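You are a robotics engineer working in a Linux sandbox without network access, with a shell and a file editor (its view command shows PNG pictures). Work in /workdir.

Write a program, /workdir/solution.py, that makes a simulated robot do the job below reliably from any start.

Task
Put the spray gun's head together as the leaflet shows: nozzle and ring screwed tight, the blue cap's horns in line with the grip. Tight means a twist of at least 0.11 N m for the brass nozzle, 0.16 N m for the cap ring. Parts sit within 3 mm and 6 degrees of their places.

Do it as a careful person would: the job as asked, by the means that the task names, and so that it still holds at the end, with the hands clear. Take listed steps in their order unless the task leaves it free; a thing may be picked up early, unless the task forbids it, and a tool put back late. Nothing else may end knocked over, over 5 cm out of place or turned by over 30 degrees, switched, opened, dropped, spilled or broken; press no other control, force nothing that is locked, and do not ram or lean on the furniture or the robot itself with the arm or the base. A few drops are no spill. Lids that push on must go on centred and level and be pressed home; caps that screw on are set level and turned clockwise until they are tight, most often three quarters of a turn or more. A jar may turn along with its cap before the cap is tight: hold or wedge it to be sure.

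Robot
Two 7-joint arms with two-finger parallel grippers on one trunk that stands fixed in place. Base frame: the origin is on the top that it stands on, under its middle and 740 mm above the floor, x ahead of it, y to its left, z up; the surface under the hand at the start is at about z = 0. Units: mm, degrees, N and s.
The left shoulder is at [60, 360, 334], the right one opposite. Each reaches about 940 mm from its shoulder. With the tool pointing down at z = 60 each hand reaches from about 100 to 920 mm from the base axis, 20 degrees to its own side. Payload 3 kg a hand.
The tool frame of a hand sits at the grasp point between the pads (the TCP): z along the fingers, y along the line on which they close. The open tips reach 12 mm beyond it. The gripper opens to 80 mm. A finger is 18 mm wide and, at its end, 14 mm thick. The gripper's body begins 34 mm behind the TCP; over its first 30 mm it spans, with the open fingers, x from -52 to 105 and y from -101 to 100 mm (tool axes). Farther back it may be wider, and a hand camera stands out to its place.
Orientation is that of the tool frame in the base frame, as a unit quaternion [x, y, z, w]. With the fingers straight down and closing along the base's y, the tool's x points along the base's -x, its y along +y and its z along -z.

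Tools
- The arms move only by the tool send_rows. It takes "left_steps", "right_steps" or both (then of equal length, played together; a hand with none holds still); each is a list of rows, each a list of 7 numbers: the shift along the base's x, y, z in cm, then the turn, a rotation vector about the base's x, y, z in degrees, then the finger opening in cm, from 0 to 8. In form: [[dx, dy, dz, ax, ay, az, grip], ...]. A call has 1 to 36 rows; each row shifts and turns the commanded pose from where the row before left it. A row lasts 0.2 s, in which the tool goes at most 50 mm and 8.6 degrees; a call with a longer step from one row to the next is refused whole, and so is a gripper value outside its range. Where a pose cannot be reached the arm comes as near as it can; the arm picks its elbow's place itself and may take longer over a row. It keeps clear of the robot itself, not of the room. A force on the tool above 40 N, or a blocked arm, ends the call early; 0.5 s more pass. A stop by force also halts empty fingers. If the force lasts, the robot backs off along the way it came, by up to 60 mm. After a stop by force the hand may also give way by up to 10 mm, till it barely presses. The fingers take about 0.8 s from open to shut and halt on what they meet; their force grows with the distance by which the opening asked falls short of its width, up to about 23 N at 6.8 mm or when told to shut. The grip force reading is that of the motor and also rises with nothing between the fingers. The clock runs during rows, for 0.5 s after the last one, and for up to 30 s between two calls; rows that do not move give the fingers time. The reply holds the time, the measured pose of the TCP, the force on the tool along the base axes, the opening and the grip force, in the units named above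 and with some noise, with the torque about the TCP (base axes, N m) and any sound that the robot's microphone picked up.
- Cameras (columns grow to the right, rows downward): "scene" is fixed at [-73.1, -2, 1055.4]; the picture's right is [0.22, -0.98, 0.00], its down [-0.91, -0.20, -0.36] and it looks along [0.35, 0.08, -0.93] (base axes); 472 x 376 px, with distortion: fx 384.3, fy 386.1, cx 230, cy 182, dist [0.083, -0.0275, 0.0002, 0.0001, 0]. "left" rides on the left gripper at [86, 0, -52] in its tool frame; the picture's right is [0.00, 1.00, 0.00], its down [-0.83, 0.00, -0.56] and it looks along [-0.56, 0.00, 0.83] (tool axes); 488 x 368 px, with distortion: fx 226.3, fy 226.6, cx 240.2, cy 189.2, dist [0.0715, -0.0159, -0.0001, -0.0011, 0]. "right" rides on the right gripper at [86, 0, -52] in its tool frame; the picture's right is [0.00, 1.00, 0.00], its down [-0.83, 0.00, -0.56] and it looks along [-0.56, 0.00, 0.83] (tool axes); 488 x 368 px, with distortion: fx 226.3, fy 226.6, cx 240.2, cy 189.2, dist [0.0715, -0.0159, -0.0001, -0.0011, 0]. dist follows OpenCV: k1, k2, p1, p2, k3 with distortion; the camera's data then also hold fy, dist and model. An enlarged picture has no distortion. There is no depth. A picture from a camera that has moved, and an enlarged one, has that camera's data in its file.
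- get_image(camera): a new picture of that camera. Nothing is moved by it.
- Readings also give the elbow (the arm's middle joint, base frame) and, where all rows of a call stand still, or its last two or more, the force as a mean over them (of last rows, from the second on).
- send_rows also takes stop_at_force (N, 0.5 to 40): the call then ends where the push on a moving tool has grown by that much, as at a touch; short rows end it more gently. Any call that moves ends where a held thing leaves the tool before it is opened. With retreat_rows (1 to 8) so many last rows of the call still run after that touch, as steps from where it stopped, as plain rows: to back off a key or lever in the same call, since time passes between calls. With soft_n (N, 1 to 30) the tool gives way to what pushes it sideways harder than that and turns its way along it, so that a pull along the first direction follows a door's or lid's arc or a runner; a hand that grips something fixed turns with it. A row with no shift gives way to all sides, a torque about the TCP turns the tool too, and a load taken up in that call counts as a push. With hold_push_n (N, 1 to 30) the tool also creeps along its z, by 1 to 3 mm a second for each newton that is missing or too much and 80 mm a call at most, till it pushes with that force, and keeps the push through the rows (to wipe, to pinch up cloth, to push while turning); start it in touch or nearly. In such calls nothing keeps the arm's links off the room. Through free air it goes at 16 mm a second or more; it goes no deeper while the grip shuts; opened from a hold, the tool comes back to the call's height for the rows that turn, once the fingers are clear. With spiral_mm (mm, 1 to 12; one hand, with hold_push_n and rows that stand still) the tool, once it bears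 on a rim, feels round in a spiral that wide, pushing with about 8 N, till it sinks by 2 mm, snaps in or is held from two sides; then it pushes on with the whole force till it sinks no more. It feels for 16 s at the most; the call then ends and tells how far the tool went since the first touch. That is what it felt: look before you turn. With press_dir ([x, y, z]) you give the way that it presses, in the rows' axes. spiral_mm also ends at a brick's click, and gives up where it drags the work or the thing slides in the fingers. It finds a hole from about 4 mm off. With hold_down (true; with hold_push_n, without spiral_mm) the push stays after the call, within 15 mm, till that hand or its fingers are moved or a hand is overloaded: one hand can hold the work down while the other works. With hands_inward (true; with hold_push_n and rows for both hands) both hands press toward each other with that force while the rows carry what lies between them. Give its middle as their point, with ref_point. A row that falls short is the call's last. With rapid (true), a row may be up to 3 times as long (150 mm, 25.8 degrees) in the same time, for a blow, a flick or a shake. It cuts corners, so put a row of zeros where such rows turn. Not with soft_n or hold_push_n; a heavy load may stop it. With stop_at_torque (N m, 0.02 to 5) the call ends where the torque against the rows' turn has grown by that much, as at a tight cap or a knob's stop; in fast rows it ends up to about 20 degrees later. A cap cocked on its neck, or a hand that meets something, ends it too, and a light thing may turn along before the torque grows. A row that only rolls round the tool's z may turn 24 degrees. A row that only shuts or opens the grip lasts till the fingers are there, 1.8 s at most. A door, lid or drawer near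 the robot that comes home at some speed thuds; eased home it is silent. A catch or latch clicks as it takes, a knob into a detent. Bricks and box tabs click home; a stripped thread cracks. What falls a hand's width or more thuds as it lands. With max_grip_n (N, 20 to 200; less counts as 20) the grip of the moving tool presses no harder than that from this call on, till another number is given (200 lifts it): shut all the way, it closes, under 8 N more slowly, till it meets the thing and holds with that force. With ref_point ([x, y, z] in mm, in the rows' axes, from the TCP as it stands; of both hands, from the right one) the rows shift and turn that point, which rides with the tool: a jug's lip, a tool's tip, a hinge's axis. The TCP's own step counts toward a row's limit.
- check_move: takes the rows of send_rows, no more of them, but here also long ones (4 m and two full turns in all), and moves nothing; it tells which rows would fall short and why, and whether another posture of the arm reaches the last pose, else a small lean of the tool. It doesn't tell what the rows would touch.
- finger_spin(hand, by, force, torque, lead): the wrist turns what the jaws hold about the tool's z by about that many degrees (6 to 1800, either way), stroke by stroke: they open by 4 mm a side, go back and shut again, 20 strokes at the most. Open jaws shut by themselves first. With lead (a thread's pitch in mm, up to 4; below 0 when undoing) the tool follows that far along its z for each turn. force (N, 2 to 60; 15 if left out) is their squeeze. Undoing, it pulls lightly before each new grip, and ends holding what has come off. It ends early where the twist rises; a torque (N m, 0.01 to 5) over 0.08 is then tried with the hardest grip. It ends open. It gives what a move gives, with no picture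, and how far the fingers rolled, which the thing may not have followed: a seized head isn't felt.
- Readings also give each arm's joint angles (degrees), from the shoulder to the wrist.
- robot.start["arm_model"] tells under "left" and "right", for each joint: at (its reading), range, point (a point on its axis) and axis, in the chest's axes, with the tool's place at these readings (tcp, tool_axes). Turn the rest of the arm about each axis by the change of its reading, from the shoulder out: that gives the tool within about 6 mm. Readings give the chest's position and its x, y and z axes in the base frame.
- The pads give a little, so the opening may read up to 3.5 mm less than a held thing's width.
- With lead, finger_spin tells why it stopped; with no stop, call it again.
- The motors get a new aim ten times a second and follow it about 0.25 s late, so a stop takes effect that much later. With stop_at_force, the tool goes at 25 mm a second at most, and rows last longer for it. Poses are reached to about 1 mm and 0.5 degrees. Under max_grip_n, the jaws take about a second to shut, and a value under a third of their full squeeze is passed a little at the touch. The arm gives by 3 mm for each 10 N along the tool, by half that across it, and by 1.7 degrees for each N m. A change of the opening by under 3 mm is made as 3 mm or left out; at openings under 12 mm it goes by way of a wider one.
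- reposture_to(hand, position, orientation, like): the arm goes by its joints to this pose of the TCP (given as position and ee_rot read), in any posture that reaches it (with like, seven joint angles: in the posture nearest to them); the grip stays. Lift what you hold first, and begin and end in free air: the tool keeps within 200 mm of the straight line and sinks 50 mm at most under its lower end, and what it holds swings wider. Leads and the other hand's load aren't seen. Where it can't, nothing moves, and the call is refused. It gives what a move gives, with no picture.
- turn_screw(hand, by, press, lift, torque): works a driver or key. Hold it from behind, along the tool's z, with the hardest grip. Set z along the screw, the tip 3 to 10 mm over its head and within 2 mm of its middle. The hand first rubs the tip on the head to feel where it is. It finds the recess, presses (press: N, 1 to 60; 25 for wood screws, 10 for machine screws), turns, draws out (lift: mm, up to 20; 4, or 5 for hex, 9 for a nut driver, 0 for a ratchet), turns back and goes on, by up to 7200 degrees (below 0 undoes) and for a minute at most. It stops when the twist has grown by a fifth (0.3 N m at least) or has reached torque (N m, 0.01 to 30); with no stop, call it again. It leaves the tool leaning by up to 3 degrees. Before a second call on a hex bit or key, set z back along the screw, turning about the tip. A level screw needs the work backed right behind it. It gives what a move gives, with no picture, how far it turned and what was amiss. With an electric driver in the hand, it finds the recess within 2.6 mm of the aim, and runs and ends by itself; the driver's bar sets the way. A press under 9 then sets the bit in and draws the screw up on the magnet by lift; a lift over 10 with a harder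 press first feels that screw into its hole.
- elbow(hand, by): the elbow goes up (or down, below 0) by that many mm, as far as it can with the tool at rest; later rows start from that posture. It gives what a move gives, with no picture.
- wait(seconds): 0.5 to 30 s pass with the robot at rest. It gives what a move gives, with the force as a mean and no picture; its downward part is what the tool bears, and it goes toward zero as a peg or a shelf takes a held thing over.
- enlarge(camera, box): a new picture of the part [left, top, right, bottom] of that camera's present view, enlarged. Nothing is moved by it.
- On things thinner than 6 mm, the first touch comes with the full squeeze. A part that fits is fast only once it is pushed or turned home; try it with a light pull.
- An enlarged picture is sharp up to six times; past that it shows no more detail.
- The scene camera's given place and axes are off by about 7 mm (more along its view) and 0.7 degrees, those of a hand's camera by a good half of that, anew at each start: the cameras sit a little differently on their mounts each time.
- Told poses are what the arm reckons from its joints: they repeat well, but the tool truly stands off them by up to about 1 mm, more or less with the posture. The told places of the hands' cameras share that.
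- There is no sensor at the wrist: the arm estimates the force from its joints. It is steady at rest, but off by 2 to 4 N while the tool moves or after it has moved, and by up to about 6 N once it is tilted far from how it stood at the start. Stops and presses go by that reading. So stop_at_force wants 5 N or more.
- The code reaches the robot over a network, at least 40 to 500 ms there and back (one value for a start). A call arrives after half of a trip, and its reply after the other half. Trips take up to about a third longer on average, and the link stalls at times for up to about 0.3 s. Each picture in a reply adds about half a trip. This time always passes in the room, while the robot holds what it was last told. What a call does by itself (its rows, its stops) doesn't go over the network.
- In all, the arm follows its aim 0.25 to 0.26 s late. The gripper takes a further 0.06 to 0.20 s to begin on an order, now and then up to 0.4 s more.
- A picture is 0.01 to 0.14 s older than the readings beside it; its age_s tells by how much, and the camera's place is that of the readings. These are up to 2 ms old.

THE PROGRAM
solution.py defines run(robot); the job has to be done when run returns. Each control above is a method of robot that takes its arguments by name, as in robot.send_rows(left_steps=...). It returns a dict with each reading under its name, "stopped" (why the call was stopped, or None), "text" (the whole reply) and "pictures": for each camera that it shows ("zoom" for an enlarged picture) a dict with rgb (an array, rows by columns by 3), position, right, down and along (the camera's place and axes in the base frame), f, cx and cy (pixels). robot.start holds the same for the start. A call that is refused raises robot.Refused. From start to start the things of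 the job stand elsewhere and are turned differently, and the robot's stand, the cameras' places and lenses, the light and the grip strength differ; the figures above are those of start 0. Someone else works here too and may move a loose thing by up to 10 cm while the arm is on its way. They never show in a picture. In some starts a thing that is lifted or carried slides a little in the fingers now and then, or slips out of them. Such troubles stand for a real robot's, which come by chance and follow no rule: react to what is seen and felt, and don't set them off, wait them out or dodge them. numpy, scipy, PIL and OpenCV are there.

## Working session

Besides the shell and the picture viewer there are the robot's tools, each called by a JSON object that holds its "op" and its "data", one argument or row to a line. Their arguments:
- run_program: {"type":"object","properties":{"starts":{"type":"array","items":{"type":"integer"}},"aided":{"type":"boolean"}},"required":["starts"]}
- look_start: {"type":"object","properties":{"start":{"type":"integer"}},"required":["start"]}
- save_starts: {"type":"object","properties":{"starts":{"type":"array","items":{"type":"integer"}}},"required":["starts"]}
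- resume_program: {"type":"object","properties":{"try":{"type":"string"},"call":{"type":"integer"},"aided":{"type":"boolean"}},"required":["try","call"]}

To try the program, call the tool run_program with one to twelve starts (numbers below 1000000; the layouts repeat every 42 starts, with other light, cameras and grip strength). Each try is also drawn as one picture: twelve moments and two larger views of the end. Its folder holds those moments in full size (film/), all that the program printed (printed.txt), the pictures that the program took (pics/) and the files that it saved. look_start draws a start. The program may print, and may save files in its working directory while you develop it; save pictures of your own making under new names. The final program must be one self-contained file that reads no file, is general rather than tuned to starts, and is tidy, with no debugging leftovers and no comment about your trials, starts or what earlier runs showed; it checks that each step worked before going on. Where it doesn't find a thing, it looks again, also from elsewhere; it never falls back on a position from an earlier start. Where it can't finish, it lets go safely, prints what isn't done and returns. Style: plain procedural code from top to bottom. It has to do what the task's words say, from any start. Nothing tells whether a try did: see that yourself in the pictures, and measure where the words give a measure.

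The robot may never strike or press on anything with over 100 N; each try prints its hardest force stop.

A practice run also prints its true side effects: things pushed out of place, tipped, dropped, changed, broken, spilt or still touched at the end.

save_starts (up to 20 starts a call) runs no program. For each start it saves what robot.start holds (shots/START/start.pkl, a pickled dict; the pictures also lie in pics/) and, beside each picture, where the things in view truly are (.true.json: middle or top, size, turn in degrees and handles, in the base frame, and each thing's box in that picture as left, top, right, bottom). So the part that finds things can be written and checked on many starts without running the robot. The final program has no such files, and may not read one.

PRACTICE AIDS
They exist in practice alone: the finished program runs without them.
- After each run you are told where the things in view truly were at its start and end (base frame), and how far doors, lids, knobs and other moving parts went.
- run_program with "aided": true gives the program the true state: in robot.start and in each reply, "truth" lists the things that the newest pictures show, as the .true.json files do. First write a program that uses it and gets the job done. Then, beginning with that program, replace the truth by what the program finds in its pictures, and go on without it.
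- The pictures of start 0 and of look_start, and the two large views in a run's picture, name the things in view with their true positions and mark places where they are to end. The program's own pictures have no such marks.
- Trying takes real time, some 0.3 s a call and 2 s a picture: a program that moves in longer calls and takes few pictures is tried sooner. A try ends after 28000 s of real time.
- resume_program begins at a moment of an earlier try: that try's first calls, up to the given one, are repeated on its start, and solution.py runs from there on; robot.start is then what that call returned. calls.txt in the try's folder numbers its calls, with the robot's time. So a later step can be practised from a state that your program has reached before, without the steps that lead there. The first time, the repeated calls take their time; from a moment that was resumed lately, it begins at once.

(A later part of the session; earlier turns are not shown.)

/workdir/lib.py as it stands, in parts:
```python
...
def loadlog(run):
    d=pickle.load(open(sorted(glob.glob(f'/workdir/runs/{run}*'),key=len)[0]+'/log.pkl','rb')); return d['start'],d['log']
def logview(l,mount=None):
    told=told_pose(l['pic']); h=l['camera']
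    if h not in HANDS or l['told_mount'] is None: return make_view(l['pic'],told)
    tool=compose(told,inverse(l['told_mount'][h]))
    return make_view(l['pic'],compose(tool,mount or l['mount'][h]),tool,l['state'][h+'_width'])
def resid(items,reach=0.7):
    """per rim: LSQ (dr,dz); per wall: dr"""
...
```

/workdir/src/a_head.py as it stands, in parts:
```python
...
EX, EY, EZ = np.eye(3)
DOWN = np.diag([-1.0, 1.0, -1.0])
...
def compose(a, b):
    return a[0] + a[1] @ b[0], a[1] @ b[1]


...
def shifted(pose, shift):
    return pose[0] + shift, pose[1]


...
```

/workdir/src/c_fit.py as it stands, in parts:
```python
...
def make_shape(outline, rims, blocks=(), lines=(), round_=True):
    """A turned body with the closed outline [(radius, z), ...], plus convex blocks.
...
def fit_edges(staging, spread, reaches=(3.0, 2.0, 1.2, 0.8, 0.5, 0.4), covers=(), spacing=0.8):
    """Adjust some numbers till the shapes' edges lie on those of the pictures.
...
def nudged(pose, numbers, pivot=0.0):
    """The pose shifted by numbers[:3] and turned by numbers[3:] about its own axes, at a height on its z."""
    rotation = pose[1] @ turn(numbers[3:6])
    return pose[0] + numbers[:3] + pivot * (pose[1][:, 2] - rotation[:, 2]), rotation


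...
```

```bash
cd /workdir && cat src/f_plan.py src/g_job.py e9.py
```

```text
# ---------------------------------------------------------------- choosing grips

# Where the fingers may take a part: its radius there, and from which height to which.
GRIP_ZONES = {"seal": (9.3, 0.0, 9.0), "nozzle": (9.6, 0.0, 10.5), "baffle": (16.5, 0.0, 9.0),
              "cap": (13.5, 3.5, 22.0), "ring": (22.2, 7.5, 19.0)}
# From up to this tilt a part drops onto its lower face when it is let go.
RIGHTING_TILT = {"seal": 45.0, "nozzle": 33.0, "baffle": 50.0, "cap": 36.0, "ring": 45.0}
REVERSIBLE = ("seal", "baffle")
STAND_OFF = 50.0
PAD_CORNERS = np.array([(x, 0, z) for x in (-9, 9) for z in (-4.5, 12)], float)


def tilt_of(pose):
    return angle(pose[1][:, 2], EZ)


def middle_of(name, pose):
    return pose[0] + pose[1][:, 2] * SHAPES[name].height / 2


def parts_gap(w, balls, but):
    solids = [(pose[0], pose[0] + pose[1][:, 2] * SHAPES[name].height, SHAPES[name].radius)
              for name, pose in w.parts.items() if name != but]
    return (solids_distance(balls[..., :3], solids) - balls[..., 3]).min(-1) if solids else np.full(balls.shape[:-2], 99.0)


def hand_slack(w, name, positions, rotations, widths):
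    """By how much the hand clears its surroundings at these poses, with the fingers at each of the widths."""
    body = place_balls(HAND_BALLS, positions, rotations)
    fingers = place_balls(np.vstack([finger_balls(width) for width in widths]), positions, rotations)
    return np.min([ground_gap(w, body) - 4, gun_gap(w, body) - 6, room_gap(w, body) - 6, parts_gap(w, body, name) - 3,
                   gun_gap(w, fingers) - 3, room_gap(w, fingers) - 4, parts_gap(w, fingers, name) - 2], 0)


def tip_gap(w, positions, rotations, widths):
    """How far the finger tips stay off the table and, with some margin sideways, off the board."""
    x, y, z = np.meshgrid([-9, -4.5, 0, 4.5, 9], np.arange(min(widths) / 2, max(widths) / 2 + 15.9, 2), [12, 5, -2])
    points = np.c_[x.ravel(), np.minimum(y.ravel(), max(widths) / 2 + 14), z.ravel()]
    points = np.vstack([points, points * [1, -1, 1]]) @ np.swapaxes(rotations, -1, -2) + positions[..., None, :]
    return (points[..., 2] - ground_level(w, points, 1.5)).min(-1)


RELEASE_LEANS = np.arange(-48.0, 31, 1.5)
RELEASE_UPS = np.array([leaning(0, lean)[2] for lean in RELEASE_LEANS])
RELEASE_HEIGHTS = np.maximum(1.0 - (PAD_CORNERS @ RELEASE_UPS.T).min(0),
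                             5.0 - (HAND_BALLS[:, :3] @ RELEASE_UPS.T - HAND_BALLS[:, 3:]).min(0))


def release_for(name, origins, rotation):
    """How to lean the tool so that a part held at these origins is set down upright, or else flat on its side.

    Returns for each the lean, the part's tilt, the TCP's height over the surface and a cost.
    """
    tilts = angle(RELEASE_UPS, rotation[:, 2])
    depths = -origins @ RELEASE_UPS.T - (SHAPES[name].hull @ rotation.T @ RELEASE_UPS.T).min(0)
    heights = np.maximum(depths + 0.3, RELEASE_HEIGHTS)
    costs = np.where(tilts < RIGHTING_TILT[name], 5 * (tilts / RIGHTING_TILT[name]) ** 2, 14 + ((tilts - 90) / 12) ** 2) \
        + ((heights - depths) / 3) ** 2 + np.abs(RELEASE_LEANS) / 100
    best = costs.argmin(-1)
    return RELEASE_LEANS[best], tilts[best], np.take_along_axis(heights, best[..., None], -1)[..., 0], costs.min(-1)


def side_grips(name, pitch, seating):
    """Ways to hold the part across its axis, pitched between the pads: poses in the tool and their costs."""
    _, low, high = GRIP_ZONES[name]
    rotation = turn(EY * pitch) @ DOWN
    axis = rotation[:, 2]
    middles = np.array([(x, 0, z) for x in ((0,) if abs(pitch) < 12 else np.arange(-7.5, 8, 1.5)) for z in np.arange(0, 14, 0.5)])
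    origins = middles - axis * (low + high) / 2
    line = origins[:, None] + axis * np.linspace(low, high, 12)[:, None]
    depth = np.minimum(9 - np.abs(line[..., 0]), np.minimum(line[..., 2] + 4.5, 12 - line[..., 2]))
    cover = np.clip(depth / 3, 0, 1).mean(1) * (high - low) / min(high - low, 13)
    keep = cover > 0.3
    if seating or name == "cap":
        keep &= ((PAD_CORNERS - origins[:, None]) @ axis).min(1) > low + (0.9 if seating else 0)
    return origins[keep], rotation, 6 * (1 - np.minimum(cover[keep], 1)) ** 2 + 0.01 * np.abs(middles[keep] - 4 * EZ).sum(1)


def grip_families(name, pose, seating):
    """Candidate grips: the tool's rotation, origins and rotation of the part in it, costs, the width held."""
    axis, tilt = pose[1][:, 2], tilt_of(pose)
    level = unit(np.cross(EZ, axis)) if tilt > 3 else unit(np.cross(EY, axis))
    steep = 55 < tilt < 125
    rolls = [r + half for r in (-12, 0, 12) for half in (0, 180)] if steep else range(0, 360, 15)
    for pitch in (0, -6, 6) if seating else np.arange(-180, 180, 4.5) if tilt > 55 else range(-45, 46, 9):
        origins, rotation, costs = side_grips(name, pitch, seating)
        costs = costs + (0.5 * abs(pitch) if seating else release_for(name, origins, rotation)[3])
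        for roll in rolls if len(origins) else ():
            closing = turn(axis * roll) @ level
            tool = np.array([np.cross(closing, axis), closing, axis]).T @ rotation.T
            if angle(tool[:, 2], -EZ) < 48:
                yield tool, origins, rotation, costs, 2 * GRIP_ZONES[name][0]
    if steep and not seating and name != "cap":
        height = SHAPES[name].height
        for side, lean in itertools.product((1, -1), (0, -15, 15)):
            ahead = turn(axis * lean) @ unit(axis * axis[2] - EZ)
            tool = np.array([np.cross(side * axis, ahead), side * axis, ahead]).T
            origins = np.array([(x, -side * height / 2, z) for x in (-4, -2, 0, 2, 4) for z in np.arange(0, 8.1, 1)])
            rotation = swing(EZ, side * EY)
            costs = 2 + 0.1 * np.abs(origins[:, 0]) + 0.02 * origins[:, 2] ** 2 + release_for(name, origins, rotation)[3]
            yield tool, origins, rotation, costs, height


def find_grips(w, name, pose, seating):
    """Grips that touch nothing else, for seating the part on the gun or for setting it down anew."""
    grips = []
    for tool, origins, rotation, costs, width in grip_families(name, pose, seating):
        positions = pose[0] - origins @ tool.T
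        for play, extra in ((14, 0.0), (8, 0.7)):
            widths = (width - 1, width + play)
            gap = tip_gap(w, positions, tool, widths)
            cost = np.where((gap > 1.0) & (costs < 25), costs + extra + 0.5 * np.clip(2 - gap, 0, 1), np.inf)
            k = cost.argmin()
            if not np.isfinite(cost[k]):
                continue
            way = positions[k] + np.array([0 * EZ, -tool[:, 2] * STAND_OFF / 2, -tool[:, 2] * STAND_OFF, EZ * 25, EZ * STAND_OFF])
            slack = hand_slack(w, name, way, np.tile(tool, (5, 1, 1)), widths).min()
            if slack > 0:
                grip = SimpleNamespace(pose=(positions[k], tool), held=(origins[k], tool.T @ pose[1]), width=width,
                                       opening=width + play, seating=seating,
                                       cost=cost[k] + 1.5 * np.clip(1 - slack / 8, 0, 1) + (angle(tool[:, 2], -EZ) / 45) ** 2)
                grips.append(grip)
                break
    return sorted(grips, key=lambda grip: grip.cost)


def grip_options(w, grips, hands, most=40):
    """Arm options for the grips, cheapest first; each carries its grip."""
    options = []
    for first in range(0, len(grips), most):
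        batch = grips[first:first + most]
        paths = [[shifted(g.pose, -g.pose[1][:, 2] * STAND_OFF), shifted(g.pose, EZ * STAND_OFF), g.pose] for g in batch]
        for hand in hands:
            for option in reach_options(w, hand, paths, np.array([g.cost for g in batch])):
                option.grip = batch[option.index]
                options.append(option)
        if options:
            break
    return sorted(options, key=lambda option: option.cost)


def plan_pick(w, name, pose):
    """Options for taking the part straight to the gun or, failing that, for laying it down better."""
    direct = grip_options(w, find_grips(w, name, pose, True), w.fitters) if tilt_of(pose) < 55 else []
    if direct and direct[0].cost < 14:
        return direct
    indirect = grip_options(w, find_grips(w, name, pose, False), HANDS)
    for option in indirect:
        option.cost += 8
    return sorted(direct + indirect, key=lambda option: option.cost)


def free_spots(w, name):
    """Level places on the board and the table round it, with a cost for what stands near."""
    spots = (w.board[0] + grid(span(200, 25), span(360, 30), [0]) @ w.board[1].T) * [1, 1, 0]
    spots[:, 2], beside = ground_level(w, spots, 0), beside_board(w, spots)
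    balls = np.c_[spots + 20 * EZ, np.zeros(len(spots))][:, None]
    tall = np.concatenate([balls, balls + [0, 0, 60, 0]], 1)
    near = np.min([gun_gap(w, tall) - 35, room_gap(w, tall) - 35, parts_gap(w, balls, name) - 25, 1.5 * np.abs(beside) - 25]
                  + [np.linalg.norm(spots - arm.foot, axis=1) - 200 for arm in w.arms.values()], 0) - SHAPES[name].radius / 2
    keep = (near > 10) & (spots[:, 0] > 120) & (ground_level(w, spots, 40) <= BOARD_SIZE[2])
    return spots[keep], 4 * np.clip(1 - near[keep] / 60, 0, 1) + (beside[keep] > 0)


def plan_set_down(w, hand, name, held, width):
    """Options for setting the held part down where it is easy to take up again; each carries its tool pose."""
    lean, tilt, height, _ = release_for(name, *held)
    spots, costs = free_spots(w, name)
    reach = {h: np.linalg.norm(spots - w.arms[h].foot, axis=1) for h in HANDS}
    awkward = {h: np.clip((np.abs(reach[h] - 520) - 130) / 50, 0, 9) ** 2 for h in HANDS}
    costs = costs + awkward[hand] + np.min([awkward[h] for h in w.fitters], 0) \
        + np.linalg.norm(spots - tool_pose(w, hand)[0], axis=1) / 150
    chosen = []
    for k in np.argsort(costs):
        if len(chosen) < 8 and all(np.linalg.norm(spots[k] - spots[j]) > 50 for j in chosen):
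            chosen.append(k)
    poses, pose_costs = [], []
    for k, yaw in itertools.product(chosen, range(0, 360, 30)):
        rotation = leaning(yaw, lean)
        poses.append((spots[k] + EZ * height - rotation @ middle_of(name, held) * [1, 1, 0], rotation))
        pose_costs.append(costs[k])
    positions, rotations = np.array([p[0] for p in poses]), np.array([p[1] for p in poses])
    slack = np.min([hand_slack(w, name, positions + EZ * rise, rotations, (width, width + 16)) for rise in (0, 25, 50)], 0)
    pose_costs = np.where(slack > 0, pose_costs, np.inf)
    options, verdicts, good = reach_options(w, hand, [[shifted(p, EZ * STAND_OFF), p] for p in poses], pose_costs), {}, []
    for option in options:
        option.pose = poses[option.index]
        if option.index not in verdicts and len(verdicts) < 14:
            position, rotation = compose(option.pose, held)
            upright = tilt < RIGHTING_TILT[name]
            axis = EZ if upright else unit(rotation[:, 2] * [1, 1, 0])
            level = option.pose[0][2] - height
            lying = (position * [1, 1, 0] + EZ * (level + (0 if upright else SHAPES[name].radius)), swing(EZ, axis))
            later = grip_options(w, find_grips(w, name, lying, upright), w.fitters if upright else HANDS)
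            verdicts[option.index] = later[0].cost - (0 if upright else 6) if later else np.inf
        option.cost += verdicts.get(option.index, np.inf)
        if np.isfinite(option.cost):
            good.append(option)
            if verdicts[option.index] < 7 and len(good) >= 4:
                break
    return sorted(good, key=lambda option: option.cost)



# ---------------------------------------------------------------- the steps of the job

def holding(w, hand):
    return w.grip[hand] == 0 and width_of(w, hand) > 4


def stand_off(pose):
    return shifted(pose, -pose[1][:, 2] * STAND_OFF)


def approach(w, name):
    """Bring an open hand near the part and look at it from there; returns the hand and its grip."""
    for _ in range(5):
        if name not in w.parts:
            search(w, name)
        option = take_option(w, plan_pick(w, name, w.parts[name]))
        if not option:
            raise Setback("no hand gets at it")
        if not look_closely(w, option.hand, name):
            search(w, name)
            continue
        position, rotation = tool_pose(w, option.hand)
        grips = [(grip.cost + 0.15 * swung, k, grip) for k, grip in enumerate(find_grips(w, name, w.parts[name], option.grip.seating))
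                 for swung in [np.linalg.norm(rotvec(grip.pose[1] @ rotation.T))]
                 if swung < 14 and np.linalg.norm(stand_off(grip.pose)[0] - position) < 22 and grip.cost < option.grip.cost + 3]
        if grips:
            return option.hand, min(grips)[2]
    raise Setback("it is never where the hand expects it")


def look_at_held(w, hand, name, held, also=()):
    """Check that the hand still has the part, and how; returns its pose in the tool and the view."""
    if not holding(w, hand):
        raise Setback("it has left the fingers")
    view = close_view(w, hand, [middle_of(name, compose(tool_pose(w, hand), held)), *also], SHAPES[name].radius + 12)
    held = find_held(view, name, held)
    if held is None:
        raise Setback("it sits askew in the fingers")
    w.held[hand] = held
    return held, view


def take_up(w, name):
    """Pick the part up; returns the hand, and whether it can take the part to the gun as it holds it."""
    hand, grip = approach(w, name)
    print('GRIP', name, hand, grip.seating, grip.pose[0], grip.pose[1][:, 2], grip.pose[1][:, 1], grip.held[0], round(grip.cost, 1))  #DBG
    if abs(w.grip[hand] - grip.opening) > 3:
        set_grip(w, hand, grip.opening)
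    if not slide_to(w, hand, stand_off(grip.pose)):
        raise Setback("the hand does not get over it")
    slide_to(w, hand, grip.pose, step=8, stop_at_force=12)
    if np.linalg.norm(tool_pose(w, hand)[0] - grip.pose[0]) > 2.5:
        raise Setback("something is in the fingers' way")
    if not -4 < set_grip(w, hand, 0) - grip.width < 2:
        set_grip(w, hand, grip.opening)
        raise Setback("the fingers did not close on it")
    w.held[hand] = grip.held
    slide(w, hand, EZ * STAND_OFF, rest=1)
    look_at_held(w, hand, name, grip.held)
    return hand, grip.seating


def set_down(w, hand, name):
    """Put the held part down where it is easy to take, upright if the grip allows it."""
    width = width_of(w, hand)
    option = take_option(w, plan_set_down(w, hand, name, w.held[hand], width))
    if not option:
        raise Setback("there is no place to set it down")
    position, rotation = option.pose
    level = ground_level(w, position, 0)
    held, _ = look_at_held(w, hand, name, w.held[hand])
    lowest = min(((held[0] + SHAPES[name].hull @ held[1].T) @ rotation[2]).min() - 0.3,
                 -RELEASE_HEIGHTS[angle(RELEASE_UPS, rotation[2]).argmin()])
    slide_to(w, hand, (np.r_[position[:2], level - lowest], rotation), step=8, stop_at_force=7)
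    w.parts[name] = compose(tool_pose(w, hand), held)
    print('DOWN', name, w.parts[name][0], tilt_of(w.parts[name]))  #DBG
    set_grip(w, hand, width + 15)
    act(w, "wait", seconds=0.5)
    slide(w, hand, EZ * STAND_OFF, rest=1)
    if not look_closely(w, hand, name):
        search(w, name)


def over_head(w, held, level, yaw):
    """The tool pose that has the held part on the head's axis, at this level and turned by yaw."""
    return compose(compose(w.gun, (EZ * level, turn(EZ * yaw))), inverse(held))


def head_options(w, hand, held, level, yaws):
    """Arm options for bringing a held part down the head's axis, with room to roll the hand there."""
    return reach_options(w, hand, [[over_head(w, held, w.stack_top + 45, yaw)]
                                   + [over_head(w, held, level, yaw + roll) for roll in (0, -40, 0, 40, 0)] for yaw in yaws])


def note_seated(w, name, pose):
    w.seated[name] = pose
    w.stack_top = max([27.0] + [p[0][2] + SHAPES[n].height for n, p in w.seated.items()])
    w.stack_radius = max(SHAPES[n].radius for n in w.seated)


def rise_and_look(w, hand, name):
    """Lift the open hand off the head and see how the part sits there; None if it is not there."""
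    position, rotation = tool_pose(w, hand)
    slide(w, hand, EZ * max(w.gun[0][2] + w.stack_top + 22 - position[2], 0), rest=1)
    view = close_view(w, hand, [w.gun[0] - 8 * EZ, w.gun[0] + EZ * w.stack_top], 25)
    pose = find_head(w, view) and find_on_gun(w, view, name)
    if pose:
        note_seated(w, name, pose)
    return pose or None


def set_on(w, hand, name):
    """Lower the held part onto the head, let go and check that it sits there."""
    held, yaws = w.held[hand], (0, 180) if name == "cap" else range(0, 360, 20)
    option = take_option(w, head_options(w, hand, held, SET_ON[name], yaws))
    if not option:
        raise Setback("the hand does not get it to the gun")
    yaw = yaws[option.index]
    for attempt in range(4):
        for clearance in (4, 4, 4):
            held, view = look_at_held(w, hand, name, held, [w.gun[0]])
            if angle(held[1][:, 2], -EZ) > 14:
                raise Setback("it has swung in the fingers")
            if not find_head(w, view, [(SHAPES[name], compose(view.tool, held))]):
                raise Setback("the head is not where it was")
            aim = over_head(w, held, w.stack_top + clearance, yaw)
            near = np.linalg.norm(aim[0] - tool_pose(w, hand)[0]) < 3
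            slide_to(w, hand, aim, step=12, rest=1)
            if near:
                break
        slide_to(w, hand, over_head(w, held, SET_ON[name] - 3 - 3*(name=='ring'), yaw), step=4, stop_at_force=7)
        short = local(compose(tool_pose(w, hand), held)[0], w.gun)[2] - SET_ON[name]
        print('SHORT', name, short)  #DBG
        if short < 2.5:
            break
        slide_to(w, hand, aim, step=12, rest=1)
    else:
        raise Setback("it does not go on")
    set_grip(w, hand, width_of(w, hand) + 10)
    w.parts.pop(name, None)
    note_seated(w, name, (EZ * SET_ON[name], np.eye(3)))
    if not rise_and_look(w, hand, name):
        raise Trouble("it is not on the head")


def screw(w, hand, name):
    pitch, torque, above = {"nozzle": (1.0, 0.14, 13.0), "ring": (1.5, 0.2, 21.0)}[name]
    for _ in range(4):
        level = w.seated[name][0][2]
        rotation = tool_pose(w, hand)[1]
        slide_to(w, hand, (w.gun[0] + EZ * (level + above), swing(rotation[:, 2], -EZ) @ rotation), step=8, stop_at_force=10)
        act(w, "finger_spin", hand=hand, by=1800, force=15, torque=torque, lead=pitch)
        w.grip[hand], stopped = width_of(w, hand), w.reading["stopped"]
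        w.robot.tr(name, 'cap', 'baffle')  #DBG
        rise_and_look(w, hand, name)
        w.robot.tr(name, 'cap', 'baffle')  #DBG
        if stopped:
            break


def fit_part(w, name):
    for _ in range(6):
        w.robot.snap(w)  #DBG
        hand, seating = take_up(w, name)
        if seating:
            set_on(w, hand, name)
            w.robot.tr(name)  #DBG
            w.hand = hand
            return
        set_down(w, hand, name)
        w.robot.tr(name)  #DBG
def job(robot):
    w=make_world(robot); robot.w=w
    for h in HANDS: print(calibrate(w,h))
    survey(w)
    held=(EZ*13,DOWN)
    costs={h:[o.cost for o in head_options(w,h,held,0,range(0,360,40))][:1] for h in HANDS}; print(costs)
    w.fitters=[h for h in HANDS if costs[h]]
    for name in ORDER:
        fit_part(w,name); robot.snap(w)
        if name=='nozzle': screw(w,w.hand,name)
```

```bash
cd /workdir && cat lib.py v8.py snap.py tr.py; ls runs; ls runs/* | head -40
```

```text
import pickle,time,glob,os
for f in sorted(glob.glob('/workdir/src/[a-y]_*.py')): exec(compile(open(f).read(),f,'exec'))
np.set_printoptions(suppress=True,linewidth=200,precision=2)
from dv import sheet
def told_pose(pic): return np.array(pic['position'],float),Rotation.from_matrix(np.array([pic['right'],pic['down'],pic['along']]).T).as_matrix()
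def draw(view,items,s=1,camera=None):
    im=cv2.resize(view.rgb,None,fx=s,fy=s,interpolation=cv2.INTER_CUBIC)
    v=SimpleNamespace(**{**vars(view),'pose':camera or view.pose})
    for shape,pose in items:
        _,px,n=visible_edges(v,shape,pose,0.8)
        for p in (px+.5)*s-.5: cv2.circle(im,tuple(np.int32(p*16)),int(14),(0,255,0),-1,cv2.LINE_AA,4)
    return im
def loadlog(run):
    d=pickle.load(open(sorted(glob.glob(f'/workdir/runs/{run}*'),key=len)[0]+'/log.pkl','rb')); return d['start'],d['log']
def logview(l,mount=None):
    told=told_pose(l['pic']); h=l['camera']
    if h not in HANDS or l['told_mount'] is None: return make_view(l['pic'],told)
    tool=compose(told,inverse(l['told_mount'][h]))
    return make_view(l['pic'],compose(tool,mount or l['mount'][h]),tool,l['state'][h+'_width'])
def resid(items,reach=0.7):
    """per rim: LSQ (dr,dz); per wall: dr"""
    rows={}
    for view,cam,shape,pose in items:
        slopes(view); v=SimpleNamespace(**{**vars(view),'pose':cam})
        P,px,n=visible_edges(v,shape,pose,0.5); sc=v.focal/np.linalg.norm(pose[0]-cam[0])
        off,q=match_edges(v,px,n,reach*sc)
        r=np.hypot(P[:,0],P[:,1]); er=P*[1,1,0]/r[:,None]
        J=lambda d:np.sum((project(v,pose[0]+(P+0.01*d)@pose[1].T)-px)*n,1)/0.01
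        Jr,Jz=J(er),J(EZ)
        for i in range(len(P)):
            k=[j for j,(a,b) in enumerate(shape.rims) if abs(a-r[i])<1e-3 and abs(b-P[i,2])<1e-3]
            if k: key=('rim',*shape.rims[k[0]].round(2).tolist())
            else:
                key=('other',)
                for (r0,z0),(r1,z1) in zip(shape.outline,shape.outline[1:]):
                    if z0<P[i,2]<z1 and abs(r0+(r1-r0)*(P[i,2]-z0)/(z1-z0)-r[i])<1e-2: key=('wall',float(r0),float(z0),float(z1),'lo' if P[i,2]<(z0+z1)/2 else 'hi')
            rows.setdefault(key,[]).append((Jr[i]/sc,Jz[i]/sc,off[i]/sc,q[i]))
    for k,a in sorted(rows.items(),key=str):
        a=np.array(a); A=a[:,:2]*([1,1] if k[0]=='rim' else [1,0]); wq=a[:,3].copy()
        for _ in range(8):
            x=np.linalg.solve((A.T*wq)@A+0.3*np.eye(2),(A.T*wq)@a[:,2]); wq=a[:,3]/(1+((a[:,2]-A@x)/.12)**2)
        print('  ',k,'dr,dz',x,'n',len(a),'q %.2f'%a[:,3].mean(),'inl %.2f'%wq.mean())
from lib import *
from tr import truth0
ims=[]
for s in (0,1,7):
    st,log=loadlog(f'021_start{s}'); T=truth0(s); gx={0:(260,113)}.get(s,(310,13))
    G=np.array([*gx,0.])+[-.15,-17.6,148.8]
    print(s,'mount',log[-1]['mount']['right'][0], 'bundle0',compose(log[-1]['told_mount']['right'],(np.array([-2.35,4,8.08]),np.eye(3)))[0])
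    k=0
    for l in log:
        v=logview(l)
        if l['by'] in('look_at_held','rise_and_look') and np.linalg.norm(v.tool[0]-G)<100 and k<3:
            k+=1
            cov=[(SHAPES['seal'],compose(v.tool,l['held'][l['camera']]) if l['by']=='look_at_held' else (l['gun'][0],np.eye(3)))]
            H,sh=fit_pose([v],SHAPES['head'],(G,np.eye(3)),(5,5,5),.01,cov,reaches=(3,2,1.2,.8,.5,.4,.4,.4),spacing=.4)
            ray=unit(v.tool[1].T@(G-v.pose[0]))
            print('  ',l['n'],l['by'],'head err tool',v.tool[1].T@(H[0]-G),'ray',ray,'dist',np.linalg.norm(G-v.pose[0]).round(),round(sh,2))
            items=[(SHAPES['head'],H)]
            if l['by']=='look_at_held':
              for x0 in (0,-2.5):
                p,sh=fit_pose([v],SHAPES['seal'],compose(v.tool,(np.array([x0,0,13.5-x0*.7]),DOWN)),(5,5,5),5,reaches=(.8,.5,.4,.4),spacing=.4); print('       seal',local(p[0],v.tool),v.tool[1].T@p[1][:,2]*57,round(sh,2))
              items.append((SHAPES['seal'],p))
            if k==2: ims.append(draw(v,items,2)); ims.append(draw(v,[],2))
sheet(ims[:4],'pics/s1.png',2)
# usage: snap.py run n  -> writes blob.py with BLOB, N
import sys,pickle,base64,zlib,glob
d=pickle.load(open(sorted(glob.glob(f'/workdir/runs/{sys.argv[1]}*'),key=len)[0]+'/log.pkl','rb')); n=int(sys.argv[2])
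open('/workdir/blob.py','w').write(f"BLOB={base64.b64encode(zlib.compress(d['snaps'][n]))!r}\nNCALL={n}\n")
import json
def truth0(s):
    D={}
    for c in ('scene','left','right'):
        for k in (s%42,s%42+42):
            try:
                for t in json.load(open(f'/workdir/shots/{k}/pics/000_{c}.true.json'))['things']: D[t['name']]=t
            except FileNotFoundError: pass
    return D
002_start1
005_start0
006_start0
007_start0
008_start0
009_start0
010_start0
011_start0
012_start0
013_start0
014_start0
015_start0
016_start0
017_start0
018_start0
018_start1
018_start10
018_start11
018_start2
018_start3
018_start4
018_start5
018_start6
018_start7
018_start8
018_start9
019_start1
019_start18
019_start2
019_start21
019_start24
019_start30
019_start31
019_start33
019_start35
019_start39
019_start41
019_start7
020_start1
020_start18
020_start19
020_start2
020_start21
020_start24
020_start30
020_start33
020_start35
020_start4
020_start41
020_start7
021_start0
021_start1
021_start3
021_start7
runs/002_start1:
pics

runs/005_start0:
calls.txt
film
film.png
pics
printed.txt
solution.py

runs/006_start0:
calls.txt
film
film.png
pics
printed.txt
solution.py

runs/007_start0:
calls.txt
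film
film.png
log.pkl
pics
printed.txt
solution.py

runs/008_start0:
calls.txt
film
film.png
log.pkl
pics
printed.txt
solution.py

runs/009_start0:
calls.txt
film
```

View /workdir/start0/pics/000_scene.png

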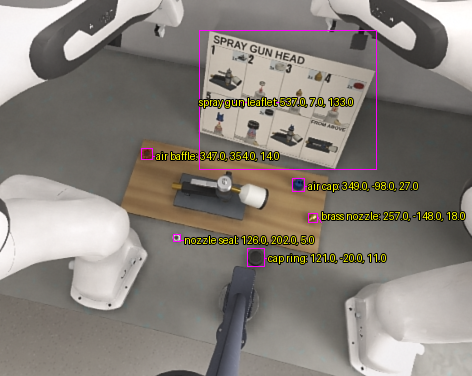

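```bash
cd /workdir && python3 v8.py; grep -n -A12 "GRIP seal" runs/021_start0/dbg.txt | cut -c1-230 | head -60
```

```text
0 mount [ 78.13  -2.31 -46.23] bundle0 [ 79.04  -1.54 -47.57]
   44 look_at_held head err tool [-0.37 -0.59  1.51] ray [-0.51  0.02  0.86] dist 155.0 0.83
       seal [-0.1  -0.1  14.11] [ -2.13   0.34 -56.96] 0.71
       seal [-0.12 -0.1  14.13] [ -2.12   0.35 -56.96] 0.71
   46 look_at_held head err tool [-0.42 -0.86  1.34] ray [-0.66  0.03  0.75] dist 122.0 0.76
       seal [-0.74 -0.03 14.44] [ -1.18   0.76 -56.98] 0.65
       seal [-0.84 -0.04 14.51] [ -1.06   0.88 -56.98] 0.65
   50 look_at_held head err tool [-0.5  -0.73  1.42] ray [-0.66  0.03  0.75] dist 122.0 0.75
       seal [-2.12 -0.   14.76] [  5.47   0.67 -56.73] 0.59
       seal [-2.5   0.01 15.  ] [  6.21   0.53 -56.66] 0.61
1 mount [ 90.88   2.25 -58.8 ] bundle0 [ 77.05  -2.96 -45.26]
   33 look_at_held head err tool [-0.64  1.72  1.31] ray [-0.52 -0.02  0.85] dist 170.0 0.77
       seal [-2.54  0.07 15.52] [  1.88  -0.01 -56.97] 0.73
       seal [-2.58  0.08 15.55] [  1.92  -0.03 -56.97] 0.73
   35 look_at_held head err tool [-0.45  1.77  1.55] ray [-0.66 -0.04  0.75] dist 137.0 0.85
       seal [-2.84  0.06 15.71] [  2.06  -0.05 -56.96] 0.71
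       seal [-2.87  0.06 15.73] [  2.08  -0.04 -56.96] 0.71
   39 look_at_held head err tool [-0.63  1.81  1.55] ray [-0.67 -0.04  0.74] dist 140.0 0.86
       seal [-2.89  0.03 15.61] [  3.4    0.15 -56.9 ] 0.72
       seal [-2.92  0.03 15.63] [  3.42   0.14 -56.9 ] 0.72
7 mount [ 89.92   2.31 -59.66] bundle0 [ 77.35  -2.98 -45.66]
   27 look_at_held head err tool [-0.04  1.35  1.66] ray [-0.52 -0.02  0.86] dist 171.0 0.75
       seal [-3.18  0.07 16.17] [  2.    -0.49 -56.96] 0.59
       seal [-3.24  0.06 16.21] [  2.04  -0.45 -56.96] 0.59
   29 look_at_held head err tool [-0.28  1.53  1.47] ray [-0.66 -0.04  0.75] dist 138.0 0.8
       seal [-1.18  0.12 14.71] [ -1.33  -1.22 -56.97] 0.61
       seal [-1.22  0.12 14.74] [ -1.29  -1.26 -56.97] 0.61
   34 rise_and_look head err tool [-0.23  1.3   1.61] ray [-0.64 -0.03  0.77] dist 141.0 0.79
32:GRIP seal right True [ 62.7 146.8  13.4] [-0. -0. -1.] [ 0.9 -0.5 -0. ] [ 0.  0. 14.] 1.3
33-  [37] 44.8 send_r r  p[63.5, 146.3, 63.2] F[-0.3, -0.1, 0.0] T[0.12, -0.09, 0.04] w32.7/0.1 q[28, 43, 57, 130, -61, 41, -110]  
34-  [38] 47.4 send_r r {'stop_at_force': 12} p[62.9, 147.2, 13.2] F[-1.0, 1.1, 0.2] T[-0.11, -0.1, -0.03] w32.7/0.1 q[34, 49, 50, 127, -68, 38, -106]  
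35-  [39] 48.6 send_r r  p[62.9, 147.2, 13.3] F[-1.0, 1.1, 0.3] T[-0.12, -0.11, -0.02] w17.9/22.9 q[34, 49, 50, 127, -68, 38, -106]  
36-  [40] 50.1 send_r r  p[63.4, 147.1, 63.4] F[-0.9, 1.1, -1.5] T[-0.15, 0.0, -0.13] w17.9/23.2 q[28, 43, 57, 130, -61, 41, -110]  
37-   held seal [ 0.  0. 14.] ax[  0.    0.  -57.3] 0.00 [-0.8 -0.  14.6] ax[  1.1  -0.  -57.3] 0.69 [-2.3 -0.  15.4] ax[  2.1  -0.1 -57.3] 0.74
38-  [42] 53.6 repost r  p[399.0, 203.2, 596.7] F[-1.2, 1.3, -1.5] T[-0.09, -0.11, -0.11] w17.9/23.0 q[30, -2, 33, 96, -24, 50, -142] dq1  
39-  [43] 56.3 repost r  p[259.3, 94.3, 235.7] F[-0.4, 0.6, 0.1] T[-0.06, 0.0, -0.1] w17.9/23.0 q[66, -2, 1, 136, -1, 44, -133] dq1  
40-   held seal [-0.8 -0.  14.6] ax[  1.1  -0.  -57.3] 0.00 [-1.7 -0.  15.1] ax[  1.1   0.1 -57.3] 0.67 [-2.1 -0.  15.4] ax[  1.5   0.3 -57.3] 0.68
41-   head [259.5  95.9 147.6] [ 0.5  1.8 -1.2] [83.5]
42-  [45] 58.3 send_r r  p[261.6, 96.2, 193.9] F[-1.5, 0.7, 0.6] T[-0.04, -0.15, 0.06] w17.9/22.9 q[65, 4, 1, 137, -2, 39, -132]  
43-   held seal [-1.7 -0.  15.1] ax[  1.1   0.1 -57.3] 0.00 [-2.1  0.  15.4] ax[  1.6   0.4 -57.3] 0.66 [-6.9 -0.  14.7] ax[-32.3  -0.2 -47.4] 0.40
44-   head [259.2  96.1 147.5] [-0.3  0.2 -0.2] [76.3]
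```

View /workdir/pics/s1.png

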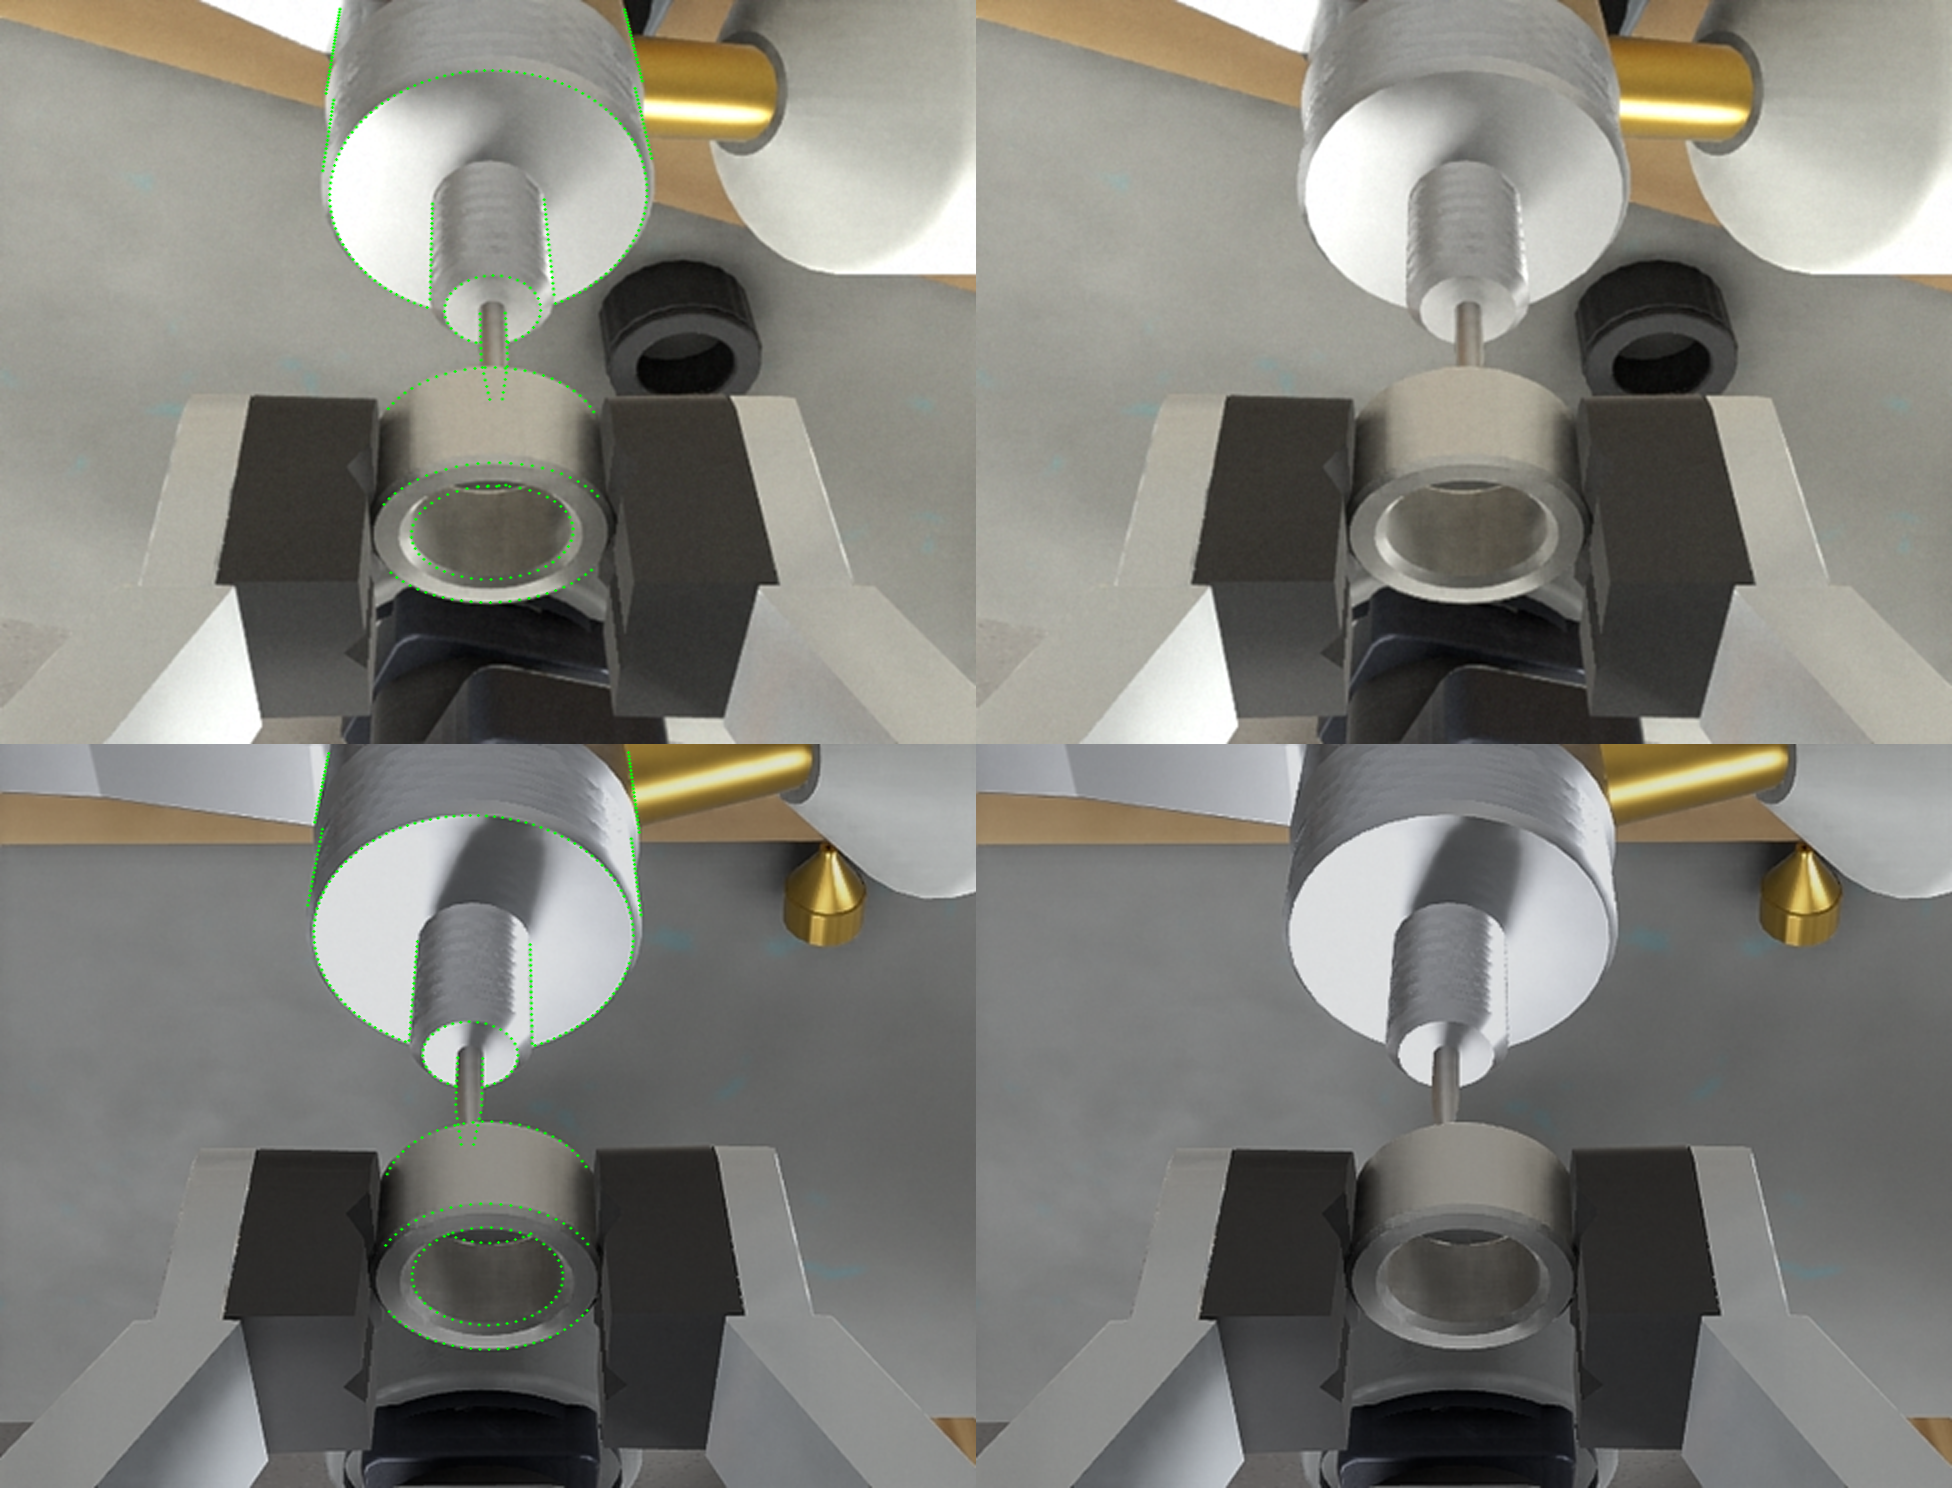

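```bash
cd /workdir && cat > v9.py <<'E'
from lib import *
import lib
lib.FINGER_BOXES=((9.3, 0.2, 15, -5, 12.5), (12, 7, 30, -40, -4))
S=make_shape([(6.25,0),(9.3,0),(9.3,8.5),(8.9,9),(7,9),(6.25,8.3)],(0,1,2,3,4,5))
for rnd in range(1):
  items=[];ims=[]
  for s in (0,1,7):
    st,log=loadlog(f'021_start{s}')
    for l in log:
        v=logview(l)
        if l['by']=='look_at_held' and l['n']<47 and l['held'][l['camera']][1][2,2]<-.99 and 17<v.width<18.3 and 'seal' not in l['seated']:
            base=compose(v.tool,(EZ*14,DOWN))
            x,sh=fit_edges(lambda x:[(v,v.pose,S,shifted(base,v.tool[1]@x))],[.01,.3,3],(1.5,1,.6,.4,.3),spacing=.4)
            p=shifted(base,v.tool[1]@x)
            x2,sh2=fit_edges(lambda x:[(v,v.pose,S,nudged(p,x,4.5))],[3,3,3,5,5,.01],(.8,.6,.4,.3,.3,.3),spacing=.4)
            print(s,l['n'],x,sh,'free',v.tool[1].T@x2[:3],x2[3:5],sh2)
            items.append((v,v.pose,S,p))
  resid(items,.35)
E
python3 v9.py
```

```text
0 41 [-0.   -0.07  0.01] [0.71] free [-1.01  0.05  0.62] [ 0.24 -0.64] [0.74]
0 44 [-0.   -0.08  0.07] [0.71] free [-1.18  0.06  0.73] [ 0.31 -0.76] [0.73]
0 46 [-0.   -0.07  0.08] [0.7] free [-1.21  0.08  0.74] [ 0.29 -0.82] [0.71]
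7 25 [-0.    0.1  -0.17] [0.74] free [-1.93 -0.04  1.31] [-0.34 -1.04] [0.78]
7 27 [-0.    0.06 -0.06] [0.62] free [-1.9  -0.09  1.32] [ 0.13 -1.18] [0.64]
7 29 [-0.    0.07 -0.08] [0.67] free [-1.87 -0.09  1.29] [-0.06 -1.12] [0.68]
   ('rim', 6.25, 0.0) dr,dz [0.15 0.21] n 84 q 0.51 inl 0.27
   ('rim', 6.25, 8.3) dr,dz [-0.09  0.01] n 468 q 0.68 inl 0.50
   ('rim', 7.0, 9.0) dr,dz [-0.03 -0.04] n 522 q 0.80 inl 0.66
   ('rim', 8.9, 9.0) dr,dz [-0.03 -0.02] n 666 q 0.76 inl 0.65
   ('rim', 9.3, 0.0) dr,dz [-0.11  0.31] n 339 q 0.73 inl 0.58
   ('rim', 9.3, 8.5) dr,dz [0.12 0.07] n 612 q 0.61 inl 0.42
   ('wall', 9.3, 0.0, 8.5, 'hi') dr,dz [-0.15  0.  ] n 27 q 0.62 inl 0.32
   ('wall', 9.3, 0.0, 8.5, 'lo') dr,dz [-0.09  0.  ] n 34 q 0.91 inl 0.76
```

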